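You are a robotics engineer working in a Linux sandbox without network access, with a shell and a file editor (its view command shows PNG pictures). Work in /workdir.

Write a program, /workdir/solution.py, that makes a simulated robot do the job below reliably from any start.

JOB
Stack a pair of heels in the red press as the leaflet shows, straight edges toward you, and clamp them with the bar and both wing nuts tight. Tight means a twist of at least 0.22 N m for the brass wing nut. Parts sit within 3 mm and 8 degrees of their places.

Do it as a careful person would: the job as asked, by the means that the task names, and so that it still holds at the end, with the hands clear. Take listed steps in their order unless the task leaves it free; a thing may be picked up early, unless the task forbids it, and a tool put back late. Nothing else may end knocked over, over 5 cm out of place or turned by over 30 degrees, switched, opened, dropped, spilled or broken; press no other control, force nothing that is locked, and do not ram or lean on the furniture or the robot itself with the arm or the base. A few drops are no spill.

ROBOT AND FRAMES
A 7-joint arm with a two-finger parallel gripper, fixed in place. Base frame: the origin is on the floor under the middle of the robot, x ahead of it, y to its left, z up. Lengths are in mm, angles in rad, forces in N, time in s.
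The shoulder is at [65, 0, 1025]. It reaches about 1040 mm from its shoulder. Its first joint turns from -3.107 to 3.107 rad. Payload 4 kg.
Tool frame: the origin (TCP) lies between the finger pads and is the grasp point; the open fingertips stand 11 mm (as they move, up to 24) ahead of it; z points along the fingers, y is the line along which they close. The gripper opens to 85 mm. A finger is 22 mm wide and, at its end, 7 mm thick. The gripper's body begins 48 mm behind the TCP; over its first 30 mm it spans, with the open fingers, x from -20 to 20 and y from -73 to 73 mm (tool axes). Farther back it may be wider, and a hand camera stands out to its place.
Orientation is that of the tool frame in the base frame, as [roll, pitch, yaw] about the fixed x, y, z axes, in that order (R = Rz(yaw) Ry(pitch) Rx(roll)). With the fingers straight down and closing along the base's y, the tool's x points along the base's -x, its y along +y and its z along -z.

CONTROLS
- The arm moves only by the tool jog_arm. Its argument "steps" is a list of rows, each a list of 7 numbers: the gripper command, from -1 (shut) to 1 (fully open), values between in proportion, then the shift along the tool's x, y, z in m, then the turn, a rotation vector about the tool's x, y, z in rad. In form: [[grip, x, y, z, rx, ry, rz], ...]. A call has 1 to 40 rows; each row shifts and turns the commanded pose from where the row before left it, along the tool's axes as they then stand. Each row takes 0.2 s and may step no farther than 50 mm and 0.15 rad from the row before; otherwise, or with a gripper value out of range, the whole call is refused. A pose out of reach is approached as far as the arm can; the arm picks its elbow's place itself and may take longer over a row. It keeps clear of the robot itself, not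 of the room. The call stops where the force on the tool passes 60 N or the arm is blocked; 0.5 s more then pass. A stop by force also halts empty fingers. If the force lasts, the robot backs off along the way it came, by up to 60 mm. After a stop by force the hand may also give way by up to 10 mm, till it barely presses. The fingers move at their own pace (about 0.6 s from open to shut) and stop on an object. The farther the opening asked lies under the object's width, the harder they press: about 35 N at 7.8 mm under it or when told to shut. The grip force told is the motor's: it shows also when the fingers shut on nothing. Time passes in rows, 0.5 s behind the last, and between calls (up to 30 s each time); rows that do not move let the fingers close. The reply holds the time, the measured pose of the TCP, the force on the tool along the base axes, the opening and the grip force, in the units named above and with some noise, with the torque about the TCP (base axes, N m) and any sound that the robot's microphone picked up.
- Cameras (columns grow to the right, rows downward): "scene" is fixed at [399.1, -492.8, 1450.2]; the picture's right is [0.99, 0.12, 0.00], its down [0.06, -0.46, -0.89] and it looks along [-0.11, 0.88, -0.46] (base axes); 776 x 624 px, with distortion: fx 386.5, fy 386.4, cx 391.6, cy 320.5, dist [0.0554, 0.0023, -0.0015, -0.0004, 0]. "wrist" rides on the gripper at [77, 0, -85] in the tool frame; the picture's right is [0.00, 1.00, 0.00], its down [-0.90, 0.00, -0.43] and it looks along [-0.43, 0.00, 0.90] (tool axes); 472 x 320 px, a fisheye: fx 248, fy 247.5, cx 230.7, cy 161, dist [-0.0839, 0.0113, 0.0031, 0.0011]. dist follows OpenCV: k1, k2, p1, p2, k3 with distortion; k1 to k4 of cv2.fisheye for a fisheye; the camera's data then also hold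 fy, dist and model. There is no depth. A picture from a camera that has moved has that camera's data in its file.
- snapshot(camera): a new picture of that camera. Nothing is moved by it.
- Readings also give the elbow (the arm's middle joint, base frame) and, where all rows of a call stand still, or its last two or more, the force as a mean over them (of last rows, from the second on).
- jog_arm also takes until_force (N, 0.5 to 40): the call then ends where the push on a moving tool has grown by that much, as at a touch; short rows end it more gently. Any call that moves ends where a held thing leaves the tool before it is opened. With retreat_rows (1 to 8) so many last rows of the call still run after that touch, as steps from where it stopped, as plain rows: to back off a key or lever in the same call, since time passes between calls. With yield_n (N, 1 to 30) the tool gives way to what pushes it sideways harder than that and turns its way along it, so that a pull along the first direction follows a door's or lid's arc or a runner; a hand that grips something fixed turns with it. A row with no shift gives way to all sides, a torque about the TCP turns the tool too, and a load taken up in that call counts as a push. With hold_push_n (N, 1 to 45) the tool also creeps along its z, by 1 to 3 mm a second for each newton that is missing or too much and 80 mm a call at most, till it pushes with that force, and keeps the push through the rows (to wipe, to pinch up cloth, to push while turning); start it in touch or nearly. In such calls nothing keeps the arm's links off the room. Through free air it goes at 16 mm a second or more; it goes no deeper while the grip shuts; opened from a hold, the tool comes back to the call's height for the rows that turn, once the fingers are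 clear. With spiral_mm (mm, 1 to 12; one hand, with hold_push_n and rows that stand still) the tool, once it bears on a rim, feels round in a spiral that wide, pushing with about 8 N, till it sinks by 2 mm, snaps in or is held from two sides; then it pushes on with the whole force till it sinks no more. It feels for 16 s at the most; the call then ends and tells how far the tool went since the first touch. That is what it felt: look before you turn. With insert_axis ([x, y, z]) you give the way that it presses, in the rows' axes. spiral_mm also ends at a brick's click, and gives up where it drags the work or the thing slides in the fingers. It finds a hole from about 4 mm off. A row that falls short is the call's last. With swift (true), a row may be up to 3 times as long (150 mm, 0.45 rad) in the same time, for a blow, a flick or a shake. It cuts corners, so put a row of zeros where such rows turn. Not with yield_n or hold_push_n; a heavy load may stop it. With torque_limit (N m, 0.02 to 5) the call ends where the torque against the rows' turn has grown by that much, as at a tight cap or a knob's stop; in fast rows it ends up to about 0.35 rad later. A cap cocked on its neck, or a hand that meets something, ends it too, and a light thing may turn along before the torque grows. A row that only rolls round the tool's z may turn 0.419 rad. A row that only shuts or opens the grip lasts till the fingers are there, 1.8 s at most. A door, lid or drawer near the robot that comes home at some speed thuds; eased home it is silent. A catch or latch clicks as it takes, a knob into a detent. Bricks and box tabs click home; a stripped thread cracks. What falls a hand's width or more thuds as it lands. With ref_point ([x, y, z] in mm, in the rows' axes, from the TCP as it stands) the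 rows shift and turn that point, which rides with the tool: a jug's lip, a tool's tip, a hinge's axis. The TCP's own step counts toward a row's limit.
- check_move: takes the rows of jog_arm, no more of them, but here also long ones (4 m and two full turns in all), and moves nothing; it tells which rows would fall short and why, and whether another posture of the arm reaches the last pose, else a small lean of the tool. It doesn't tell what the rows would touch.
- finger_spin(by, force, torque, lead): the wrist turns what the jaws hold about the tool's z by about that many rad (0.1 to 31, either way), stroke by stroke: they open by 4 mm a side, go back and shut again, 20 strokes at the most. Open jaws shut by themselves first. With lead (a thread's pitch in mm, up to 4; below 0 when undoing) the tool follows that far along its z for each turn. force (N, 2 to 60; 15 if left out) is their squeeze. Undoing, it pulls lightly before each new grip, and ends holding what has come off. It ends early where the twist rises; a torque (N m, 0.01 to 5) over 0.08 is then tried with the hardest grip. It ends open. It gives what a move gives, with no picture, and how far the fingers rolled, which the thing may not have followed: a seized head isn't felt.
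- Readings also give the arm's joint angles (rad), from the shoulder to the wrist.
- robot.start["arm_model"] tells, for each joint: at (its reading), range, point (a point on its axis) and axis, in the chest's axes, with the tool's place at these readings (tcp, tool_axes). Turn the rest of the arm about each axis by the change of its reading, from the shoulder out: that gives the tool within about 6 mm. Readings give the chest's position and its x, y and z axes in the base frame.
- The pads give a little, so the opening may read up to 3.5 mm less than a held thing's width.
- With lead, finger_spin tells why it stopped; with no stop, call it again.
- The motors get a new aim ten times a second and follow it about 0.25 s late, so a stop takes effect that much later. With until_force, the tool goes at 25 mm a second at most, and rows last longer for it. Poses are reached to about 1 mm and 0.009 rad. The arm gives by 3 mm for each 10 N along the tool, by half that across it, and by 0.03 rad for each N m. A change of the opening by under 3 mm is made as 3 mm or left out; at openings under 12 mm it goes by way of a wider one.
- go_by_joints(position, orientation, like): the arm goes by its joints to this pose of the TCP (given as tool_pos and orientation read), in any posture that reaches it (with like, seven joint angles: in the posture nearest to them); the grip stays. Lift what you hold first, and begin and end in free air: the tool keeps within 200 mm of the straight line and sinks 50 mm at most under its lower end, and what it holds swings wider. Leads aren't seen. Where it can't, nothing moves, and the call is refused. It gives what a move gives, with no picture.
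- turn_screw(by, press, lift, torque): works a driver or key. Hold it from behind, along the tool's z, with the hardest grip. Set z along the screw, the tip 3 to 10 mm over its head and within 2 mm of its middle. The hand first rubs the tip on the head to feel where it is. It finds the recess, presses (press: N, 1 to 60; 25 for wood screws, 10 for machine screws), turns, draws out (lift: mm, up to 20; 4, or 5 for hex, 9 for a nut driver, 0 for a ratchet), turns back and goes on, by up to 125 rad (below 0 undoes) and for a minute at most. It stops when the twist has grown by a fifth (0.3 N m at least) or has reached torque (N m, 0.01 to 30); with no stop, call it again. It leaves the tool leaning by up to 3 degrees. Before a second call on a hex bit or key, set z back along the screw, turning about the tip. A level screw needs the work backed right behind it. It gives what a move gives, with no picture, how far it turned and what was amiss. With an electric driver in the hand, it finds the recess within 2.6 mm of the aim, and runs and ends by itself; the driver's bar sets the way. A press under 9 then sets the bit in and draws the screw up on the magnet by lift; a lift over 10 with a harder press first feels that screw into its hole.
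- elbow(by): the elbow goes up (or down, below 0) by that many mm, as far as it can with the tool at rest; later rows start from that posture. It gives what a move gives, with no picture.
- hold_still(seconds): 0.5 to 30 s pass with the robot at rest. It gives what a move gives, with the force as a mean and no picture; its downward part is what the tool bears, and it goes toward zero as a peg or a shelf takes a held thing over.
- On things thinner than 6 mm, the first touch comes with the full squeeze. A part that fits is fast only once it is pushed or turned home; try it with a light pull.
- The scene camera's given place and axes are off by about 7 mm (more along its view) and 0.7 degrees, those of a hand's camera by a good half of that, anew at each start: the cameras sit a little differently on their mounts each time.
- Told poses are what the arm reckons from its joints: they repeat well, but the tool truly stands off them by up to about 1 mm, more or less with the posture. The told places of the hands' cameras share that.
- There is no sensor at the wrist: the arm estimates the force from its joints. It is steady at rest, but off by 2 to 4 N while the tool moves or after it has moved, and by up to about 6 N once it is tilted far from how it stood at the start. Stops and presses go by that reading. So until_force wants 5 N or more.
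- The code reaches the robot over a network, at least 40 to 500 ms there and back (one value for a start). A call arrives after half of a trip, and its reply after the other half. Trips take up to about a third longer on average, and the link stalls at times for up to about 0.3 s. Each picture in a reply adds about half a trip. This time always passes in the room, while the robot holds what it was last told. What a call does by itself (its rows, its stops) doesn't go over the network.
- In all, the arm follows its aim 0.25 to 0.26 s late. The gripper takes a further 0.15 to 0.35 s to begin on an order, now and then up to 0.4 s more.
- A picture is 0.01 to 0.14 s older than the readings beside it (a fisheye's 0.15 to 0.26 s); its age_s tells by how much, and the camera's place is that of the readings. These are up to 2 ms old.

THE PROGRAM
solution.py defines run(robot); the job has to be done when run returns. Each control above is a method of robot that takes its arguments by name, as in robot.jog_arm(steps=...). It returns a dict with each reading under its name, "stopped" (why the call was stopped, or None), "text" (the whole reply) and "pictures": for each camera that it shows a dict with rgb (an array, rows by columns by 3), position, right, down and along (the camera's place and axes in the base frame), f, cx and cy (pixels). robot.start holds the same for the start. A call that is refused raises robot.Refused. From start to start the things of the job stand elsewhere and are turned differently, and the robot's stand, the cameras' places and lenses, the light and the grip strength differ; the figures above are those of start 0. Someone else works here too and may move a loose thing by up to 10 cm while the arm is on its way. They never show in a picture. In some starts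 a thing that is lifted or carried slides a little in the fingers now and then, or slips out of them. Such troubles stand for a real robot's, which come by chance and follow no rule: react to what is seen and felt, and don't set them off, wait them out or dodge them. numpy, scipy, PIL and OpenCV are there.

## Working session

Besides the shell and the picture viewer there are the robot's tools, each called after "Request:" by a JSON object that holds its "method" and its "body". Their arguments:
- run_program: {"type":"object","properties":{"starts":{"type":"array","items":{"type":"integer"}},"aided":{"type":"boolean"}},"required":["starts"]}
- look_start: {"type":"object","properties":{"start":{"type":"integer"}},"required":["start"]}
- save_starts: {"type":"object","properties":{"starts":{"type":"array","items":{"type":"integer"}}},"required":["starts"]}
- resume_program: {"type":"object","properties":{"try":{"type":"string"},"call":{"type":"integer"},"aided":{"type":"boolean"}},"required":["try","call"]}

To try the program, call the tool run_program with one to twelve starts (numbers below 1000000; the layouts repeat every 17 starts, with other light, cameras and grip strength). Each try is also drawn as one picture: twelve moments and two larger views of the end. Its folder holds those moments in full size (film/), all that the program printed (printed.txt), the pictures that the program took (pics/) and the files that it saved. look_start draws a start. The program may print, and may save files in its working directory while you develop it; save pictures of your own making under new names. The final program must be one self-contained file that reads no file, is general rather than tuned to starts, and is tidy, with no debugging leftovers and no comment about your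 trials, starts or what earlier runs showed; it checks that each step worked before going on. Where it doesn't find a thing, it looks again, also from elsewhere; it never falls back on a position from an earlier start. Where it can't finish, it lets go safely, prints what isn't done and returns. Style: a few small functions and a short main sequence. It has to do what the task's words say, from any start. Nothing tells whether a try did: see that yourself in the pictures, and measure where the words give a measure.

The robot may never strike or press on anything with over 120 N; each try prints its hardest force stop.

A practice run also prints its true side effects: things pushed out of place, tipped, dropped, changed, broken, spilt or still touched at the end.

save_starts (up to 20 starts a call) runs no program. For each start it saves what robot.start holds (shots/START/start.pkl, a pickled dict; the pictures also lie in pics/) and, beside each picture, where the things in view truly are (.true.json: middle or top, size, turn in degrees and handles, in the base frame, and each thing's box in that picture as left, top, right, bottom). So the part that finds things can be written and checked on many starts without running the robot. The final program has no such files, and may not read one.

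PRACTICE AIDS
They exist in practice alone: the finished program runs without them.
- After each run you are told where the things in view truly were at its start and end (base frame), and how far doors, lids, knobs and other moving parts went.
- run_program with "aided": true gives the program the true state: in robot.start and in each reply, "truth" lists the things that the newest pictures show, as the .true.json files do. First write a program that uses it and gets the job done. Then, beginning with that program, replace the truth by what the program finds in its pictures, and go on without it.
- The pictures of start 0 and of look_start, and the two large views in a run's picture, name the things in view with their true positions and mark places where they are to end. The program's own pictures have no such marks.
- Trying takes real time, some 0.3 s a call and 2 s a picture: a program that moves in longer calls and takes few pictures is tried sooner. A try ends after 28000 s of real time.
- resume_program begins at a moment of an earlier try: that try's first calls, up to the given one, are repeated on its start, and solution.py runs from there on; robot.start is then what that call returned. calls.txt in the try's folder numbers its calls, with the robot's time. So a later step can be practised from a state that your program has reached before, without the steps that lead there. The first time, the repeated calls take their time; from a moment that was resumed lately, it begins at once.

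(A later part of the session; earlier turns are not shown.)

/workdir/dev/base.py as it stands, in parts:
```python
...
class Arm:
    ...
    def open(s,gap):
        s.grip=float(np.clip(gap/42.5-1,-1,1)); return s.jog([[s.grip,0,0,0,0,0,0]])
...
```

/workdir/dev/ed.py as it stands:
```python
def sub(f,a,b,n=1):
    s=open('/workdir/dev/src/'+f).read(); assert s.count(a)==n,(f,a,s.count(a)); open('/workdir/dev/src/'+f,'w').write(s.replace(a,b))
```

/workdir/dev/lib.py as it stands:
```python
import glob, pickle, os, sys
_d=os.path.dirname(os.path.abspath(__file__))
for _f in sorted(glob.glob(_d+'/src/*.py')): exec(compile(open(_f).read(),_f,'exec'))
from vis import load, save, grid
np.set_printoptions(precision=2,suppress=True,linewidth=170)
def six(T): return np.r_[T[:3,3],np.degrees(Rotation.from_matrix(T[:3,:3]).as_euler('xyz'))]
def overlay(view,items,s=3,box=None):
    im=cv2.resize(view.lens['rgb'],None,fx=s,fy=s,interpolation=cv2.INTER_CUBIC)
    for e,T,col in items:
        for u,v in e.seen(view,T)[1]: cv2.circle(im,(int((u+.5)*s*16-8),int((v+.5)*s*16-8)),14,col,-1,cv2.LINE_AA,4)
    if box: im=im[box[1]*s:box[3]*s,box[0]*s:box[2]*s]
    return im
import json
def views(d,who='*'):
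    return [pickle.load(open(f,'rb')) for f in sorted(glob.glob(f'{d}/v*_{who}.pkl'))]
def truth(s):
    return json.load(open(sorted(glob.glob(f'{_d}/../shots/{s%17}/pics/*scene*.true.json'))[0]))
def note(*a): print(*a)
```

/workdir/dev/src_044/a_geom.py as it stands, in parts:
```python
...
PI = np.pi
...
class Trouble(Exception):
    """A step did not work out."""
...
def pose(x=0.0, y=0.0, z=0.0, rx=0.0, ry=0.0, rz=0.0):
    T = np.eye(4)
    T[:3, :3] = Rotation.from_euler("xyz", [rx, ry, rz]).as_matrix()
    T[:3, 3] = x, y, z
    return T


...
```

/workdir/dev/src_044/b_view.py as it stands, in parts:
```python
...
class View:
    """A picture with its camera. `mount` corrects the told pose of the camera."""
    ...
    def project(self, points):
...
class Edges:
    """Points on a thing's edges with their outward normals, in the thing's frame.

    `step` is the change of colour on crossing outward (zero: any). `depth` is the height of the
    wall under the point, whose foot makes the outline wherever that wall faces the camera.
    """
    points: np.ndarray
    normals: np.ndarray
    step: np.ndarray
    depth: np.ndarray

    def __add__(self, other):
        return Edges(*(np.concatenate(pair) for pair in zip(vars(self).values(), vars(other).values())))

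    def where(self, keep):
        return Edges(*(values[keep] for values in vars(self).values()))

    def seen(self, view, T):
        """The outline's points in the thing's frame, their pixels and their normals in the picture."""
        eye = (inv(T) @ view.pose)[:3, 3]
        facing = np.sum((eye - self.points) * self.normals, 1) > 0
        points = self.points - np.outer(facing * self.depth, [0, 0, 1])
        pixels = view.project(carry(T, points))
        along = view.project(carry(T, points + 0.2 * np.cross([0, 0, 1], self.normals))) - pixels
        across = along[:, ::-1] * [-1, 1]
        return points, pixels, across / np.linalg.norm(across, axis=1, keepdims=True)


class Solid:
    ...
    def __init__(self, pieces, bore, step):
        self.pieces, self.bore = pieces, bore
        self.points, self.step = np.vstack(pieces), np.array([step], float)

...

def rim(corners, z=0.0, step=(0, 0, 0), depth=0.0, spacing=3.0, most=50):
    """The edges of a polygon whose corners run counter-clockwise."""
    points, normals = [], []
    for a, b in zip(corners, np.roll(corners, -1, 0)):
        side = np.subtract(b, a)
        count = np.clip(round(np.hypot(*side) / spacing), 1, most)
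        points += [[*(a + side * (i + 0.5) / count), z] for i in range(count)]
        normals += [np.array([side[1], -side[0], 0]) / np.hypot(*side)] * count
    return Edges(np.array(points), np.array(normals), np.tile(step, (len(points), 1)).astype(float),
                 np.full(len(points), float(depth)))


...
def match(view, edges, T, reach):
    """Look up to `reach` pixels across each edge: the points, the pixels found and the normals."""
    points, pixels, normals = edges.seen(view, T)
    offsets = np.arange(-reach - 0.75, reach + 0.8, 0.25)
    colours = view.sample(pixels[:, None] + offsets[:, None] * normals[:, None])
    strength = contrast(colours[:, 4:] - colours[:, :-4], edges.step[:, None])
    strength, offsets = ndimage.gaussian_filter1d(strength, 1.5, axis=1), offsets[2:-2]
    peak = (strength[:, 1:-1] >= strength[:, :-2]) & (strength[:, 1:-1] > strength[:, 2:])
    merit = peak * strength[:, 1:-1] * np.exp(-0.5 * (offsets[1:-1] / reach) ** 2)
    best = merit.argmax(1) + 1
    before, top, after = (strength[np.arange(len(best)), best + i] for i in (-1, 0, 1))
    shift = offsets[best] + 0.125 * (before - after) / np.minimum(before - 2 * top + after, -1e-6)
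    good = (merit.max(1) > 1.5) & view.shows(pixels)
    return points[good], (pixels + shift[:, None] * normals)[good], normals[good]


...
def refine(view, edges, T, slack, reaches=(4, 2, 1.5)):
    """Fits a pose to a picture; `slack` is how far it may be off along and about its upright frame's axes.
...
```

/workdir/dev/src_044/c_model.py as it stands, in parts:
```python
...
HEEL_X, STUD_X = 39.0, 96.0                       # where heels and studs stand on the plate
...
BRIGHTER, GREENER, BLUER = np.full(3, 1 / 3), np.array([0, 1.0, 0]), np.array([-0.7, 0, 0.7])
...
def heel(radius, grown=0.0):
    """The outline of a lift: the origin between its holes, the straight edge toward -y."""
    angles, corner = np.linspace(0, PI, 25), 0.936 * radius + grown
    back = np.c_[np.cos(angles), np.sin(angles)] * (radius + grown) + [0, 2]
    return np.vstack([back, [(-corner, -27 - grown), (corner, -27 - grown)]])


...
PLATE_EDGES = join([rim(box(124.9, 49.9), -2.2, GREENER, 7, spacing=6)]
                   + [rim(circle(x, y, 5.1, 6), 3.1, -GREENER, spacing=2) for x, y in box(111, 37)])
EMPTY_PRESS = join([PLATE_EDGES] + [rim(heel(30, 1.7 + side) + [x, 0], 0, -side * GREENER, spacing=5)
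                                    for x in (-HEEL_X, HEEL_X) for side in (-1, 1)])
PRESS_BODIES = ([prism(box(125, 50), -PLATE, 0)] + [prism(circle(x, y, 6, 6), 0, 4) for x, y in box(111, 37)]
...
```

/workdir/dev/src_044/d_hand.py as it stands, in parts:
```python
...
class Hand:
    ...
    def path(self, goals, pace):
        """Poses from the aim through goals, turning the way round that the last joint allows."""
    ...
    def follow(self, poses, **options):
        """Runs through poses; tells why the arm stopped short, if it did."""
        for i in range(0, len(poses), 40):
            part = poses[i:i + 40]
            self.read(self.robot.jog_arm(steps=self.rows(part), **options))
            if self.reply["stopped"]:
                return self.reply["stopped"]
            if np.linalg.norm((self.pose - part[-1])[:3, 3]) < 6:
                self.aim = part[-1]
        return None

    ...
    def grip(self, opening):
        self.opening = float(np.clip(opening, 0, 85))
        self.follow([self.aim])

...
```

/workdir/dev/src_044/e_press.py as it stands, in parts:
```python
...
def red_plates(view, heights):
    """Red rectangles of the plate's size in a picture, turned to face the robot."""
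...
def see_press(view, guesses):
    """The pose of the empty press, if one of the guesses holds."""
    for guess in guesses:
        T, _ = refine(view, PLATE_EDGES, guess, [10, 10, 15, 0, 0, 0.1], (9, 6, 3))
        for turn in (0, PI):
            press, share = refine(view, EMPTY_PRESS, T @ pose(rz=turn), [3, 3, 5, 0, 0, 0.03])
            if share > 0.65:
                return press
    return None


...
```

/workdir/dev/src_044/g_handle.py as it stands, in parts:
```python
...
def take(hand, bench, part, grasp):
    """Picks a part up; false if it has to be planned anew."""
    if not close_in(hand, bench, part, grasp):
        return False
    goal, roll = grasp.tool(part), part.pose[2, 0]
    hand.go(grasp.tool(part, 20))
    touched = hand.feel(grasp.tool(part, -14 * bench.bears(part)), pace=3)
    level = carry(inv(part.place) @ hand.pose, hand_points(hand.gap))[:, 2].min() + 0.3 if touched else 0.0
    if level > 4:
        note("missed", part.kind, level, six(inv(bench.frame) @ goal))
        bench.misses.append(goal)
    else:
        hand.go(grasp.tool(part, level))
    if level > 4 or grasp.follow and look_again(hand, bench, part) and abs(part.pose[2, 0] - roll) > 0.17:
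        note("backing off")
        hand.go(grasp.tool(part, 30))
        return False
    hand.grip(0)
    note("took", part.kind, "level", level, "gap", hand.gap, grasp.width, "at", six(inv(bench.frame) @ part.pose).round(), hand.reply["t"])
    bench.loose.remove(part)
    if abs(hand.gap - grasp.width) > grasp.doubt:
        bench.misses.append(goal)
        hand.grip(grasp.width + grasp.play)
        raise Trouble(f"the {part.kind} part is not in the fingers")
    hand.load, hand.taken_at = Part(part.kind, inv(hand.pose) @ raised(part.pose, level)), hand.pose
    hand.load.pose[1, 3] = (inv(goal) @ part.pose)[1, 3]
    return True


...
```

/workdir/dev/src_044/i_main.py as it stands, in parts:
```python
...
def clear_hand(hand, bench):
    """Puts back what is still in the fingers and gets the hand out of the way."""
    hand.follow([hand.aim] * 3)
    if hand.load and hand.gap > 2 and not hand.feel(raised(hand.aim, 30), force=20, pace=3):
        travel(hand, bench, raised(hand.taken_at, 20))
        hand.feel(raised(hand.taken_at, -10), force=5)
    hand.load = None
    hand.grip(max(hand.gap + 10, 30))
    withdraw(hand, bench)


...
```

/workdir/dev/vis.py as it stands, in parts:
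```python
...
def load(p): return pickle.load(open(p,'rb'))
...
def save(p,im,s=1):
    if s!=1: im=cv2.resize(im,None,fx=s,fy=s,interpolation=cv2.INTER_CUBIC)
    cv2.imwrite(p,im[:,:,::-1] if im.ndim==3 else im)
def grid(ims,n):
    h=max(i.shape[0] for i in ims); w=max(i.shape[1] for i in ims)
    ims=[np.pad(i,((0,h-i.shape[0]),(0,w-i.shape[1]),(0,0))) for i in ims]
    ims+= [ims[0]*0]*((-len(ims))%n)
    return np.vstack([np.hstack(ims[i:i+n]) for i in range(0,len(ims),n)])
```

View /tmp/a.png

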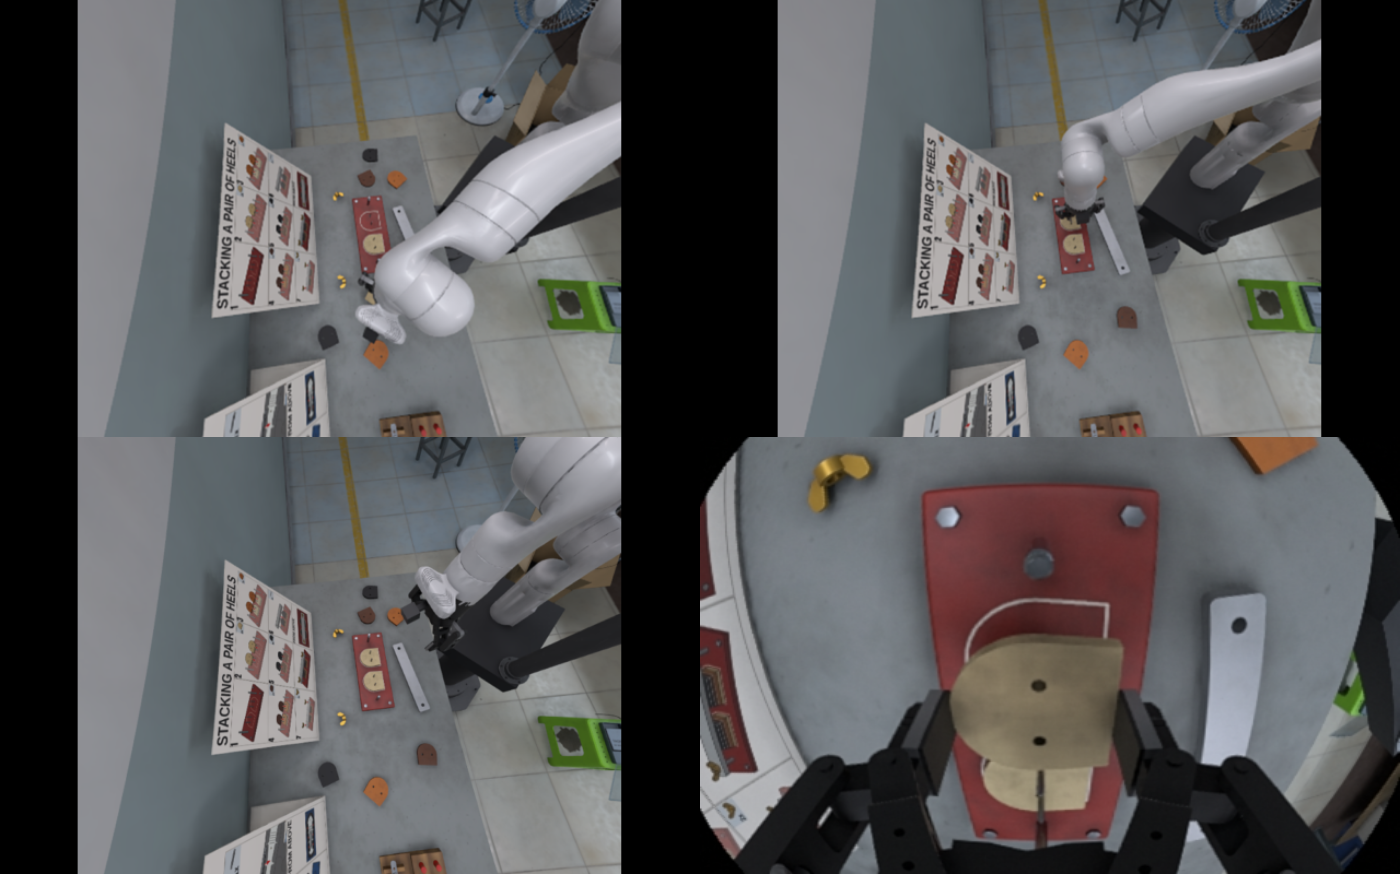

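```bash
cd /workdir/dev; cat > t29.py <<'E'
from lib import *
ims=[]
for r in ['044_start%d'%i for i in range(102,112)]:
    v=load(sorted(glob.glob(f'../runs/{r}/v*.pkl'))[0]); view=View(v['pic'],v['offset'],v['mount'])
    out=[]
    for guess in red_plates(view,750+np.arange(-80,81,20))[:2]:
        T,s0=refine(view,PLATE_EDGES,guess,[10,10,15,0,0,0.1],(9,6,3))
        res=[refine(view,EMPTY_PRESS,T@pose(rz=turn),[3,3,5,0,0,0.03]) for turn in (0,PI)]
        out.append((round(s0,2),[round(s,2) for _,s in res],res[0][0][:3,3].round(1).tolist()))
    print(r,out)
    if r[-3:] in('108','111','105'):
        u,w=view.project(res[0][0][:3,3]).astype(int)
        ims.append(overlay(view,[(EMPTY_PRESS,res[0][0],(0,255,0))],4,(u-88,w-55,u+88,w+55)))
save('/tmp/a.png',grid(ims,2))
E
python3 t29.py
```

```text
044_start102 [(np.float64(0.98), [np.float64(0.8), np.float64(0.59)], [434.5, 447.9, 753.4]), (np.float64(0.98), [np.float64(0.8), np.float64(0.59)], [434.5, 447.9, 753.4])]
044_start103 [(np.float64(0.93), [np.float64(0.66), np.float64(0.55)], [434.1, 370.1, 760.6]), (np.float64(0.93), [np.float64(0.66), np.float64(0.55)], [434.1, 370.1, 760.6])]
044_start104 [(np.float64(0.98), [np.float64(0.92), np.float64(0.63)], [357.8, 517.3, 749.1]), (np.float64(0.98), [np.float64(0.92), np.float64(0.63)], [357.8, 517.3, 749.1])]
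044_start105 [(np.float64(0.99), [np.float64(0.89), np.float64(0.64)], [393.3, 338.8, 748.2]), (np.float64(0.99), [np.float64(0.89), np.float64(0.64)], [393.3, 338.8, 748.2])]
044_start106 [(np.float64(0.96), [np.float64(0.95), np.float64(0.64)], [392.9, 338.6, 751.2]), (np.float64(0.96), [np.float64(0.95), np.float64(0.64)], [392.9, 338.6, 751.2])]
044_start107 [(np.float64(0.99), [np.float64(0.9), np.float64(0.64)], [289.1, 446.3, 749.5]), (np.float64(0.99), [np.float64(0.9), np.float64(0.64)], [289.1, 446.3, 749.5])]
044_start108 [(np.float64(1.0), [np.float64(0.57), np.float64(0.57)], [433.7, 300.9, 764.3]), (np.float64(1.0), [np.float64(0.57), np.float64(0.57)], [433.7, 300.9, 764.3])]
044_start109 [(np.float64(0.97), [np.float64(0.68), np.float64(0.57)], [397.1, 475.8, 751.8]), (np.float64(0.97), [np.float64(0.68), np.float64(0.57)], [397.1, 475.8, 751.8])]
044_start110 [(np.float64(0.99), [np.float64(0.77), np.float64(0.6)], [470.9, 100.8, 749.9]), (np.float64(0.99), [np.float64(0.77), np.float64(0.6)], [470.9, 100.8, 749.9])]
044_start111 [(np.float64(0.9), [np.float64(0.57), np.float64(0.53)], [396.5, 479.1, 746.9]), (np.float64(0.9), [np.float64(0.57), np.float64(0.53)], [396.5, 479.1, 746.9])]
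```

View /tmp/a.png

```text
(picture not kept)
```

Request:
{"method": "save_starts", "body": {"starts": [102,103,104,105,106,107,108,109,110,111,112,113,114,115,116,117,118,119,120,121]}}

```text
shots/102: start.pkl, pics/000_scene.true.json, pics/000_wrist.true.json
shots/103: start.pkl, pics/000_scene.true.json, pics/000_wrist.true.json
shots/104: start.pkl, pics/000_scene.true.json, pics/000_wrist.true.json
shots/105: start.pkl, pics/000_scene.true.json, pics/000_wrist.true.json
shots/106: start.pkl, pics/000_scene.true.json, pics/000_wrist.true.json
shots/107: start.pkl, pics/000_scene.true.json, pics/000_wrist.true.json
shots/108: start.pkl, pics/000_scene.true.json, pics/000_wrist.true.json
shots/109: start.pkl, pics/000_scene.true.json, pics/000_wrist.true.json
shots/110: start.pkl, pics/000_scene.true.json, pics/000_wrist.true.json
shots/111: start.pkl, pics/000_scene.true.json, pics/000_wrist.true.json
shots/112: start.pkl, pics/000_scene.true.json, pics/000_wrist.true.json
shots/113: start.pkl, pics/000_scene.true.json, pics/000_wrist.true.json
shots/114: start.pkl, pics/000_scene.true.json, pics/000_wrist.true.json
shots/115: start.pkl, pics/000_scene.true.json, pics/000_wrist.true.json
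shots/116: start.pkl, pics/000_scene.true.json, pics/000_wrist.true.json
shots/117: start.pkl, pics/000_scene.true.json, pics/000_wrist.true.json
shots/118: start.pkl, pics/000_scene.true.json, pics/000_wrist.true.json
shots/119: start.pkl, pics/000_scene.true.json, pics/000_wrist.true.json
shots/120: start.pkl, pics/000_scene.true.json, pics/000_wrist.true.json
shots/121: start.pkl, pics/000_scene.true.json, pics/000_wrist.true.json
```

Request:
{"method": "save_starts", "body": {"starts": [122,123,124,125,126,127,128,129,130,131,132,133,134,135,136,137,138,139,140,141]}}

```text
shots/122: start.pkl, pics/000_scene.true.json, pics/000_wrist.true.json
shots/123: start.pkl, pics/000_scene.true.json, pics/000_wrist.true.json
shots/124: start.pkl, pics/000_scene.true.json, pics/000_wrist.true.json
shots/125: start.pkl, pics/000_scene.true.json, pics/000_wrist.true.json
shots/126: start.pkl, pics/000_scene.true.json, pics/000_wrist.true.json
shots/127: start.pkl, pics/000_scene.true.json, pics/000_wrist.true.json
shots/128: start.pkl, pics/000_scene.true.json, pics/000_wrist.true.json
shots/129: start.pkl, pics/000_scene.true.json, pics/000_wrist.true.json
shots/130: start.pkl, pics/000_scene.true.json, pics/000_wrist.true.json
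shots/131: start.pkl, pics/000_scene.true.json, pics/000_wrist.true.json
shots/132: start.pkl, pics/000_scene.true.json, pics/000_wrist.true.json
shots/133: start.pkl, pics/000_scene.true.json, pics/000_wrist.true.json
shots/134: start.pkl, pics/000_scene.true.json, pics/000_wrist.true.json
shots/135: start.pkl, pics/000_scene.true.json, pics/000_wrist.true.json
shots/136: start.pkl, pics/000_scene.true.json, pics/000_wrist.true.json
shots/137: start.pkl, pics/000_scene.true.json, pics/000_wrist.true.json
shots/138: start.pkl, pics/000_scene.true.json, pics/000_wrist.true.json
shots/139: start.pkl, pics/000_scene.true.json, pics/000_wrist.true.json
shots/140: start.pkl, pics/000_scene.true.json, pics/000_wrist.true.json
shots/141: start.pkl, pics/000_scene.true.json, pics/000_wrist.true.json
```

Request:
{"method": "save_starts", "body": {"starts": [142,143,144,145,146,147,148,149,150,151,152,153,154,155,156,157,158,159,160,161]}}

```text
shots/142: start.pkl, pics/000_scene.true.json, pics/000_wrist.true.json
shots/143: start.pkl, pics/000_scene.true.json, pics/000_wrist.true.json
shots/144: start.pkl, pics/000_scene.true.json, pics/000_wrist.true.json
shots/145: start.pkl, pics/000_scene.true.json, pics/000_wrist.true.json
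shots/146: start.pkl, pics/000_scene.true.json, pics/000_wrist.true.json
shots/147: start.pkl, pics/000_scene.true.json, pics/000_wrist.true.json
shots/148: start.pkl, pics/000_scene.true.json, pics/000_wrist.true.json
shots/149: start.pkl, pics/000_scene.true.json, pics/000_wrist.true.json
shots/150: start.pkl, pics/000_scene.true.json, pics/000_wrist.true.json
shots/151: start.pkl, pics/000_scene.true.json, pics/000_wrist.true.json
shots/152: start.pkl, pics/000_scene.true.json, pics/000_wrist.true.json
shots/153: start.pkl, pics/000_scene.true.json, pics/000_wrist.true.json
shots/154: start.pkl, pics/000_scene.true.json, pics/000_wrist.true.json
shots/155: start.pkl, pics/000_scene.true.json, pics/000_wrist.true.json
shots/156: start.pkl, pics/000_scene.true.json, pics/000_wrist.true.json
shots/157: start.pkl, pics/000_scene.true.json, pics/000_wrist.true.json
shots/158: start.pkl, pics/000_scene.true.json, pics/000_wrist.true.json
shots/159: start.pkl, pics/000_scene.true.json, pics/000_wrist.true.json
shots/160: start.pkl, pics/000_scene.true.json, pics/000_wrist.true.json
shots/161: start.pkl, pics/000_scene.true.json, pics/000_wrist.true.json
```

```bash
cd /workdir/dev; cat > t30.py <<'E'
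from lib import *
rows=[]
for d in sorted(glob.glob('../shots/*'),key=lambda d:int(os.path.basename(d))):
    s=pickle.load(open(d+'/start.pkl','rb')); rgb=s['pictures']['wrist']['rgb'].astype(np.float32); g=rgb.mean(2)
    a=ndimage.gaussian_gradient_magnitude(g,0.8); b=ndimage.gaussian_gradient_magnitude(g,2.0)
    m=np.zeros_like(g,bool); m[190:300,90:380]=True
    ridge=((b==ndimage.maximum_filter(b,(1,5)))|(b==ndimage.maximum_filter(b,(5,1))))&m; ridge&=b>np.quantile(b[ridge],0.8)
    r=np.median(ndimage.maximum_filter(a,3)[ridge]/b[ridge]); blur=np.sqrt(max(0,(4-r*r*.64)/(r*r-1)))
    c=rgb[60:170,170:300].reshape(-1,3); med=np.median(c,0)
    n=(g-ndimage.gaussian_filter(g,1.0))[60:170,170:300]
    rows.append((int(os.path.basename(d)),blur,np.median(abs(n))*1.48,med.mean(),np.log(med[0]/med[1]),np.log(med[1]/med[2])))
R=np.array(rows)
for i,n in enumerate(['blur','noise','bright','r/g','g/b'],1):
    o=R[R[:,i].argsort()]; print(n,np.quantile(R[:,i],[0,.1,.5,.9,1]),'low',[(int(r[0]),round(float(r[i]),2)) for r in o[:5]],'high',[(int(r[0]),round(float(r[i]),2)) for r in o[-8:]])
print([(int(r[0]),round(float(r[1]),2)) for r in R if r[0]<112])
E
python3 t30.py
```

```text
blur [0.   0.27 0.55 0.83 0.97] low [(142, 0.0), (16, 0.05), (147, 0.11), (145, 0.14), (160, 0.19)] high [(103, 0.84), (128, 0.84), (117, 0.84), (138, 0.86), (161, 0.89), (124, 0.91), (108, 0.94), (111, 0.97)]
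noise [0.58 0.8  1.15 1.91 2.47] low [(103, 0.58), (2, 0.71), (160, 0.72), (119, 0.74), (148, 0.77)] high [(8, 1.95), (138, 2.03), (153, 2.05), (147, 2.13), (105, 2.17), (144, 2.27), (132, 2.34), (149, 2.47)]
bright [ 84.33 107.87 134.   164.13 186.  ] low [(15, 84.33), (104, 90.67), (3, 100.33), (0, 103.0), (106, 104.0)] high [(131, 166.33), (139, 167.67), (151, 169.33), (142, 171.67), (150, 172.0), (118, 173.33), (124, 185.0), (135, 186.0)]
r/g [-0.11 -0.07 -0.02  0.08  0.23] low [(128, -0.11), (122, -0.09), (145, -0.09), (158, -0.08), (9, -0.08)] high [(159, 0.08), (157, 0.08), (131, 0.09), (125, 0.15), (144, 0.19), (149, 0.19), (132, 0.19), (14, 0.23)]
g/b [-0.08 -0.05 -0.01  0.06  0.1 ] low [(108, -0.08), (122, -0.08), (120, -0.07), (105, -0.07), (127, -0.07)] high [(134, 0.06), (132, 0.07), (11, 0.08), (6, 0.08), (149, 0.09), (143, 0.09), (7, 0.09), (10, 0.1)]
[(0, 0.63), (1, 0.48), (2, 0.65), (3, 0.52), (4, 0.67), (5, 0.38), (6, 0.56), (7, 0.57), (8, 0.47), (9, 0.4), (10, 0.39), (11, 0.51), (12, 0.49), (13, 0.54), (14, 0.53), (15, 0.59), (16, 0.05), (102, 0.62), (103, 0.84), (104, 0.41), (105, 0.41), (106, 0.24), (107, 0.49), (108, 0.94), (109, 0.78), (110, 0.64), (111, 0.97)]
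```

```bash
cd /workdir/dev; python3 - <<'E'
from ed import sub
sub('b_view.py','''    wall under the point, whose foot makes the outline wherever that wall faces the camera.
''','''    wall under the point, whose foot makes the outline wherever that wall faces the camera.
    `painted` marks the middle of a thin line, where the colour steps there and back.
''')
sub('b_view.py','''    depth: np.ndarray
''','''    depth: np.ndarray
    painted: np.ndarray
''')
sub('b_view.py','''        self.points, self.step = np.vstack(pieces), np.array([step], float)''','''        self.points, self.step, self.painted = np.vstack(pieces), np.array([step], float), np.array([False])''')
sub('b_view.py','depth=0.0, spacing=3.0, most=50):','depth=0.0, spacing=3.0, most=50, painted=False):')
sub('b_view.py','np.full(len(points), float(depth)))','np.full(len(points), float(depth)), np.full(len(points), painted))')
sub('b_view.py','''    peak = (strength''','''    strength = np.where(edges.painted[:, None], -4 * np.gradient(strength, axis=1), strength)
    peak = (strength''')
sub('c_model.py','''[rim(heel(30, 1.7 + side) + [x, 0], 0, -side * GREENER, spacing=5)
                                    for x in (-HEEL_X, HEEL_X) for side in (-1, 1)])''','''[rim(heel(30, 1.7) + [x, 0], 0, GREENER, painted=True) for x in (-HEEL_X, HEEL_X)])''')
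sub('e_press.py','''        for turn in (0, PI):
            press, share = refine(view, EMPTY_PRESS, T @ pose(rz=turn), [3, 3, 5, 0, 0, 0.03])
            if share > 0.65:
                return press
''','''        both_ways = [refine(view, EMPTY_PRESS, T @ pose(rz=turn), [3, 3, 5, 0, 0, 0.03]) for turn in (0, PI)]
        press, share = max(both_ways, key=lambda found: found[1])
        if share > 0.7:
            return press
''')
sub('d_hand.py','''            if self.reply["stopped"]:
''','''            if self.load and "left the tool" in (self.reply["stopped"] or ""):
                self.load = None
                raise Trouble("the part slipped out of the fingers")
            if self.reply["stopped"]:
''')
sub('g_handle.py','''    hand.grip(0)
    note("took"''','''    hand.grip(grasp.width - 20)      # the full grip, yet jaws that lose their load do not snap shut on a pin
    note("took"''')
sub('i_main.py','hand.load and hand.gap > 2 and','hand.load and hand.gap > hand.opening + 2 and')
E
cat > t29.py <<'E'
from lib import *
for r in ['044_start%d'%i for i in range(102,112)]+['037_start%d'%i for i in (1,4,5,8,9,11,14,15)]:
    fs=sorted(glob.glob(f'../runs/{r}/v*_find_press.pkl'))[:2]+sorted(glob.glob(f'../runs/{r}/v*_calibrate.pkl')); out=[]
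    for f in fs:
        v=load(f); view=View(v['pic'],v['offset'],v['mount'])
        if 'find' in f: guess=red_plates(view,750+np.arange(-80,81,20))[0]
        T,s0=refine(view,PLATE_EDGES,guess,[10,10,15,0,0,0.1],(9,6,3))
        res=[refine(view,EMPTY_PRESS,T@pose(rz=turn),[3,3,5,0,0,0.03]) for turn in (0,PI)]
        out.append('%.2f/%.2f'%(res[0][1],res[1][1]))
        if 'find' in f: guess=res[0][0]
    print(r,*out)
E
python3 t29.py
```

```text
044_start102 0.99/0.71 0.97/0.70 0.98/0.71 0.96/0.68 0.87/0.58 0.96/0.65 0.97/0.66 0.97/0.66 0.99/0.66 0.93/0.65
044_start103 0.96/0.69 0.94/0.67 0.96/0.66 0.94/0.65 0.90/0.57 0.97/0.63 0.98/0.65 0.97/0.65 0.98/0.65 0.86/0.54
044_start104 0.98/0.71 0.99/0.73 0.98/0.71 0.98/0.72 0.95/0.64 1.00/0.67 0.98/0.72 0.99/0.71 0.98/0.69 0.99/0.70
044_start105 0.99/0.73 0.98/0.72 0.99/0.75 0.97/0.72 0.90/0.63 0.99/0.72 0.99/0.74 0.98/0.70 0.99/0.67 0.89/0.59
044_start106 0.97/0.70 0.96/0.69 0.97/0.69 0.97/0.69 0.91/0.59 0.98/0.66 0.97/0.67 0.97/0.69 0.98/0.67 0.87/0.58
044_start107 1.00/0.73 1.00/0.72 0.99/0.70 0.99/0.71 0.96/0.64 1.00/0.66 0.99/0.70 1.00/0.67 0.99/0.67 0.99/0.66
044_start108 1.00/0.72 0.99/0.71
044_start109 0.98/0.70 0.98/0.70 0.97/0.69 0.97/0.68 0.90/0.61 0.98/0.64 0.97/0.68 0.99/0.70 0.97/0.66 0.98/0.67
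044_start110 0.99/0.71 0.98/0.71 0.99/0.69 0.96/0.64 1.00/0.66 0.99/0.70 1.00/0.68 0.99/0.67 0.98/0.66
044_start111 0.93/0.66 0.92/0.65
037_start1 0.97/0.71 0.95/0.72 0.97/0.71 0.95/0.69 0.34/0.35 0.37/0.43 0.98/0.67 0.97/0.68 0.38/0.40 0.35/0.33
037_start4 0.96/0.69 0.97/0.69 0.96/0.67 0.97/0.69 0.89/0.60 0.99/0.68 0.97/0.67 0.98/0.68 0.98/0.67 0.87/0.56
037_start5 1.00/0.73 1.00/0.72 1.00/0.71 0.99/0.70 0.95/0.67 0.99/0.65 0.99/0.70 1.00/0.69 0.99/0.69 0.99/0.68
037_start8 0.99/0.71 0.99/0.74 0.98/0.70 0.96/0.66 0.99/0.68 0.98/0.70 0.99/0.71 0.99/0.71 1.00/0.67
037_start9 0.96/0.69 0.97/0.70 0.98/0.69 0.96/0.68 0.90/0.63 0.99/0.66 0.99/0.71 1.00/0.71 0.99/0.69 0.96/0.67
037_start11 0.98/0.68 0.99/0.71 0.98/0.68 0.97/0.69 0.93/0.65 0.99/0.67 0.99/0.69 0.99/0.69 0.98/0.67 0.99/0.68
037_start14 0.99/0.71 0.96/0.69 0.99/0.68 0.97/0.69 0.89/0.59 0.99/0.67 0.98/0.69 0.98/0.70 0.99/0.66 0.90/0.59
037_start15 0.98/0.70 0.97/0.69 0.96/0.67 0.95/0.66 0.90/0.58 0.97/0.64 0.98/0.69 0.98/0.68 0.96/0.63 0.98/0.68
```

```bash
cd /workdir/dev && cat mk.sh && wc -l src/*.py && cat src/i_main.py && cat dbg.py
```

```text
#!/bin/sh
cd /workdir/dev; cat src/*.py "$@" > ../solution.py; python3 -m py_compile ../solution.py
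   63 src/a_geom.py
  168 src/b_view.py
   76 src/c_model.py
  141 src/d_hand.py
   97 src/e_press.py
  258 src/f_bench.py
  308 src/g_handle.py
  151 src/h_nuts.py
   52 src/i_main.py
 1314 total


# ---------------------------------------------------------------- the job

SIDES = (-1, 1)
STEPS = ([(stack, kind, side) for kind in LAYERS for side in SIDES] + [(stack, "bar", -1)]
         + [(step, side) for side in SIDES for step in (start_nut, run_down)] + [(tighten, side) for side in SIDES])


def clear_hand(hand, bench):
    """Puts back what is still in the fingers and gets the hand out of the way."""
    hand.follow([hand.aim] * 3)
    if hand.load and hand.gap > hand.opening + 2 and not hand.feel(raised(hand.aim, 30), force=20, pace=3):
        travel(hand, bench, raised(hand.taken_at, 20))
        hand.feel(raised(hand.taken_at, -10), force=5)
    hand.load = None
    hand.grip(max(hand.gap + 10, 30))
    withdraw(hand, bench)


def insist(step, hand, bench, *details):
    """Does a step; after a trouble it frees the hand, looks over the bench anew and tries again."""
    for troubles in range(8):
        try:
            if troubles:
                clear_hand(hand, bench)
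                survey(hand, bench)
            elif abs(hand.reply["joint angles"][2]) > 0.6:
                withdraw(hand, bench)
            return step(hand, bench, *details)
        except (Trouble, hand.robot.Refused) as trouble:
            print(f"{step.__name__} {details}: {trouble}")
            bench.fallen = {details[0] if step is stack else "nut"}
            keep(f"trouble{ncalls()}", hand, bench)
    clear_hand(hand, bench)
    raise Trouble("a step failed again and again")


def run(robot):
    hand, to_do = Hand(counted(robot)), list(STEPS)
    try:
        bench = Bench(calibrate(hand, find_press(hand)))
        insist(survey, hand, bench)
        note([(p.kind, *bench.local(p.place)[:2].round().astype(int).tolist()) for p in bench.loose])
        while to_do:
            keep(f"step{len(STEPS) - len(to_do)}", hand, bench)
            insist(to_do[0][0], hand, bench, *to_do[0][1:])
            to_do.pop(0)
        withdraw(hand, bench)
        print("Done: both heels are stacked and clamped.")
    except (Trouble, robot.Refused) as trouble:
        print(f"Stopped, as {trouble}. Not done:", [(step.__name__, *details) for step, *details in to_do])

# ---- development only
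import pickle
np.set_printoptions(precision=2,suppress=True,linewidth=170)
def six(T): return np.r_[T[:3,3],np.degrees(Rotation.from_matrix(T[:3,:3]).as_euler('xyz'))]
def rep(n,h):
    r=h.reply; print(n,r['t'],six(h.pose),'F',r['wrist_force'],r['torque'],'gap',r['finger_gap'],r['finger_force'],(r['stopped'] or '')[:70],[l for l in r['text'].split('\n') if 'ound' in l and 'stopped' not in l])
_look=Hand.look; _n=[0]
def _lk(self):
    import sys
    v=_look(self); _n[0]+=1; who=sys._getframe(1).f_code.co_name
    pickle.dump(dict(pic=v.lens,offset=self.offset,mount=self.mount,pose=self.pose,gap=self.gap,t=self.reply['t'],who=who),open(f'v{_n[0]:03d}_{who}.pkl','wb'))
    return v
Hand.look=_lk
def note(*a):  # QUIET
    t=' '.join(str(round(x,2) if isinstance(x,float) else x) for x in a)
    open('notes.txt','a').write(t+'\n')
    if t.startswith(('missed','nudge','spiral','not ',' turned')): print(t[:130],flush=True)
def dump(name,**k): pickle.dump(k,open(name+'.pkl','wb'))
def ncalls():
    return _calls[0]
_calls=[0]
def counted(robot):
    class R:
        def __getattr__(self,k):
            f=getattr(robot,k)
            if k in('start','Refused'): return f
            def g(*a,**kw):
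                _calls[0]+=1
                r=f(*a,**kw)
                import sys
                if k!='snapshot':
                    st=np.array(kw.get('steps',[[0]*7]))
                    who='<'.join(sys._getframe(i).f_code.co_name for i in (3,4))
                    open('log.txt','a').write(f"{_calls[0]} {r['t']} {who} {k[:3]} n{len(st)} d{(st[:,1:4].sum(0)*1000).round(1).tolist()} { {a:round(b,2) for a,b in kw.items() if isinstance(b,(int,float))} } {r['tool_pos']} F{r['wrist_force']} T{r['torque']} g{r['finger_gap']}/{r['finger_force']} {(r['stopped'] or '')[:90]} {[l for l in r['text'].split(chr(10)) if l.startswith(('mean force','sound','heard'))]}\n")
                return r
            return g
    return R()
def keep(name,hand,bench):
    if name.startswith('trouble'): print('  call',ncalls())
    note('KEEP',name,ncalls(),hand.reply['t'])
    dump('state_'+name,mount=hand.mount,offset=hand.offset,opening=hand.opening,aim=hand.aim,press=bench.press,paper=bench.paper_from,leaflets=bench.leaflets,
         loose=[(p.kind,p.pose) for p in bench.loose],placed=[(p.kind,p.pose) for p in bench.placed],calls=ncalls(),load=hand.load and (hand.load.kind,hand.load.pose),taken_at=hand.taken_at,fallen=bench.fallen)
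def restore(robot,path):
    d=pickle.load(open('/workdir/runs/'+path+'.pkl','rb'))
    hand=Hand.__new__(Hand); hand.robot=counted(robot); hand.load=Part(*d['load']) if d.get('load') else None; hand.taken_at=d.get('taken_at'); hand.read(robot.start); _calls[0]=d.get('calls',0)
    hand.mount,hand.offset,hand.opening=d['mount'],d['offset'],d['opening']
    if 'aim' in d: hand.aim=d['aim']
    bench=Bench(d['press'])
    if 'paper' in d: bench.paper_from,bench.leaflets=d['paper'],d['leaflets']
    bench.loose=[Part(*p) for p in d['loose']]; bench.placed=[Part(*p) for p in d['placed']]
    bench.fallen=d.get('fallen',set())
    return hand,bench
```

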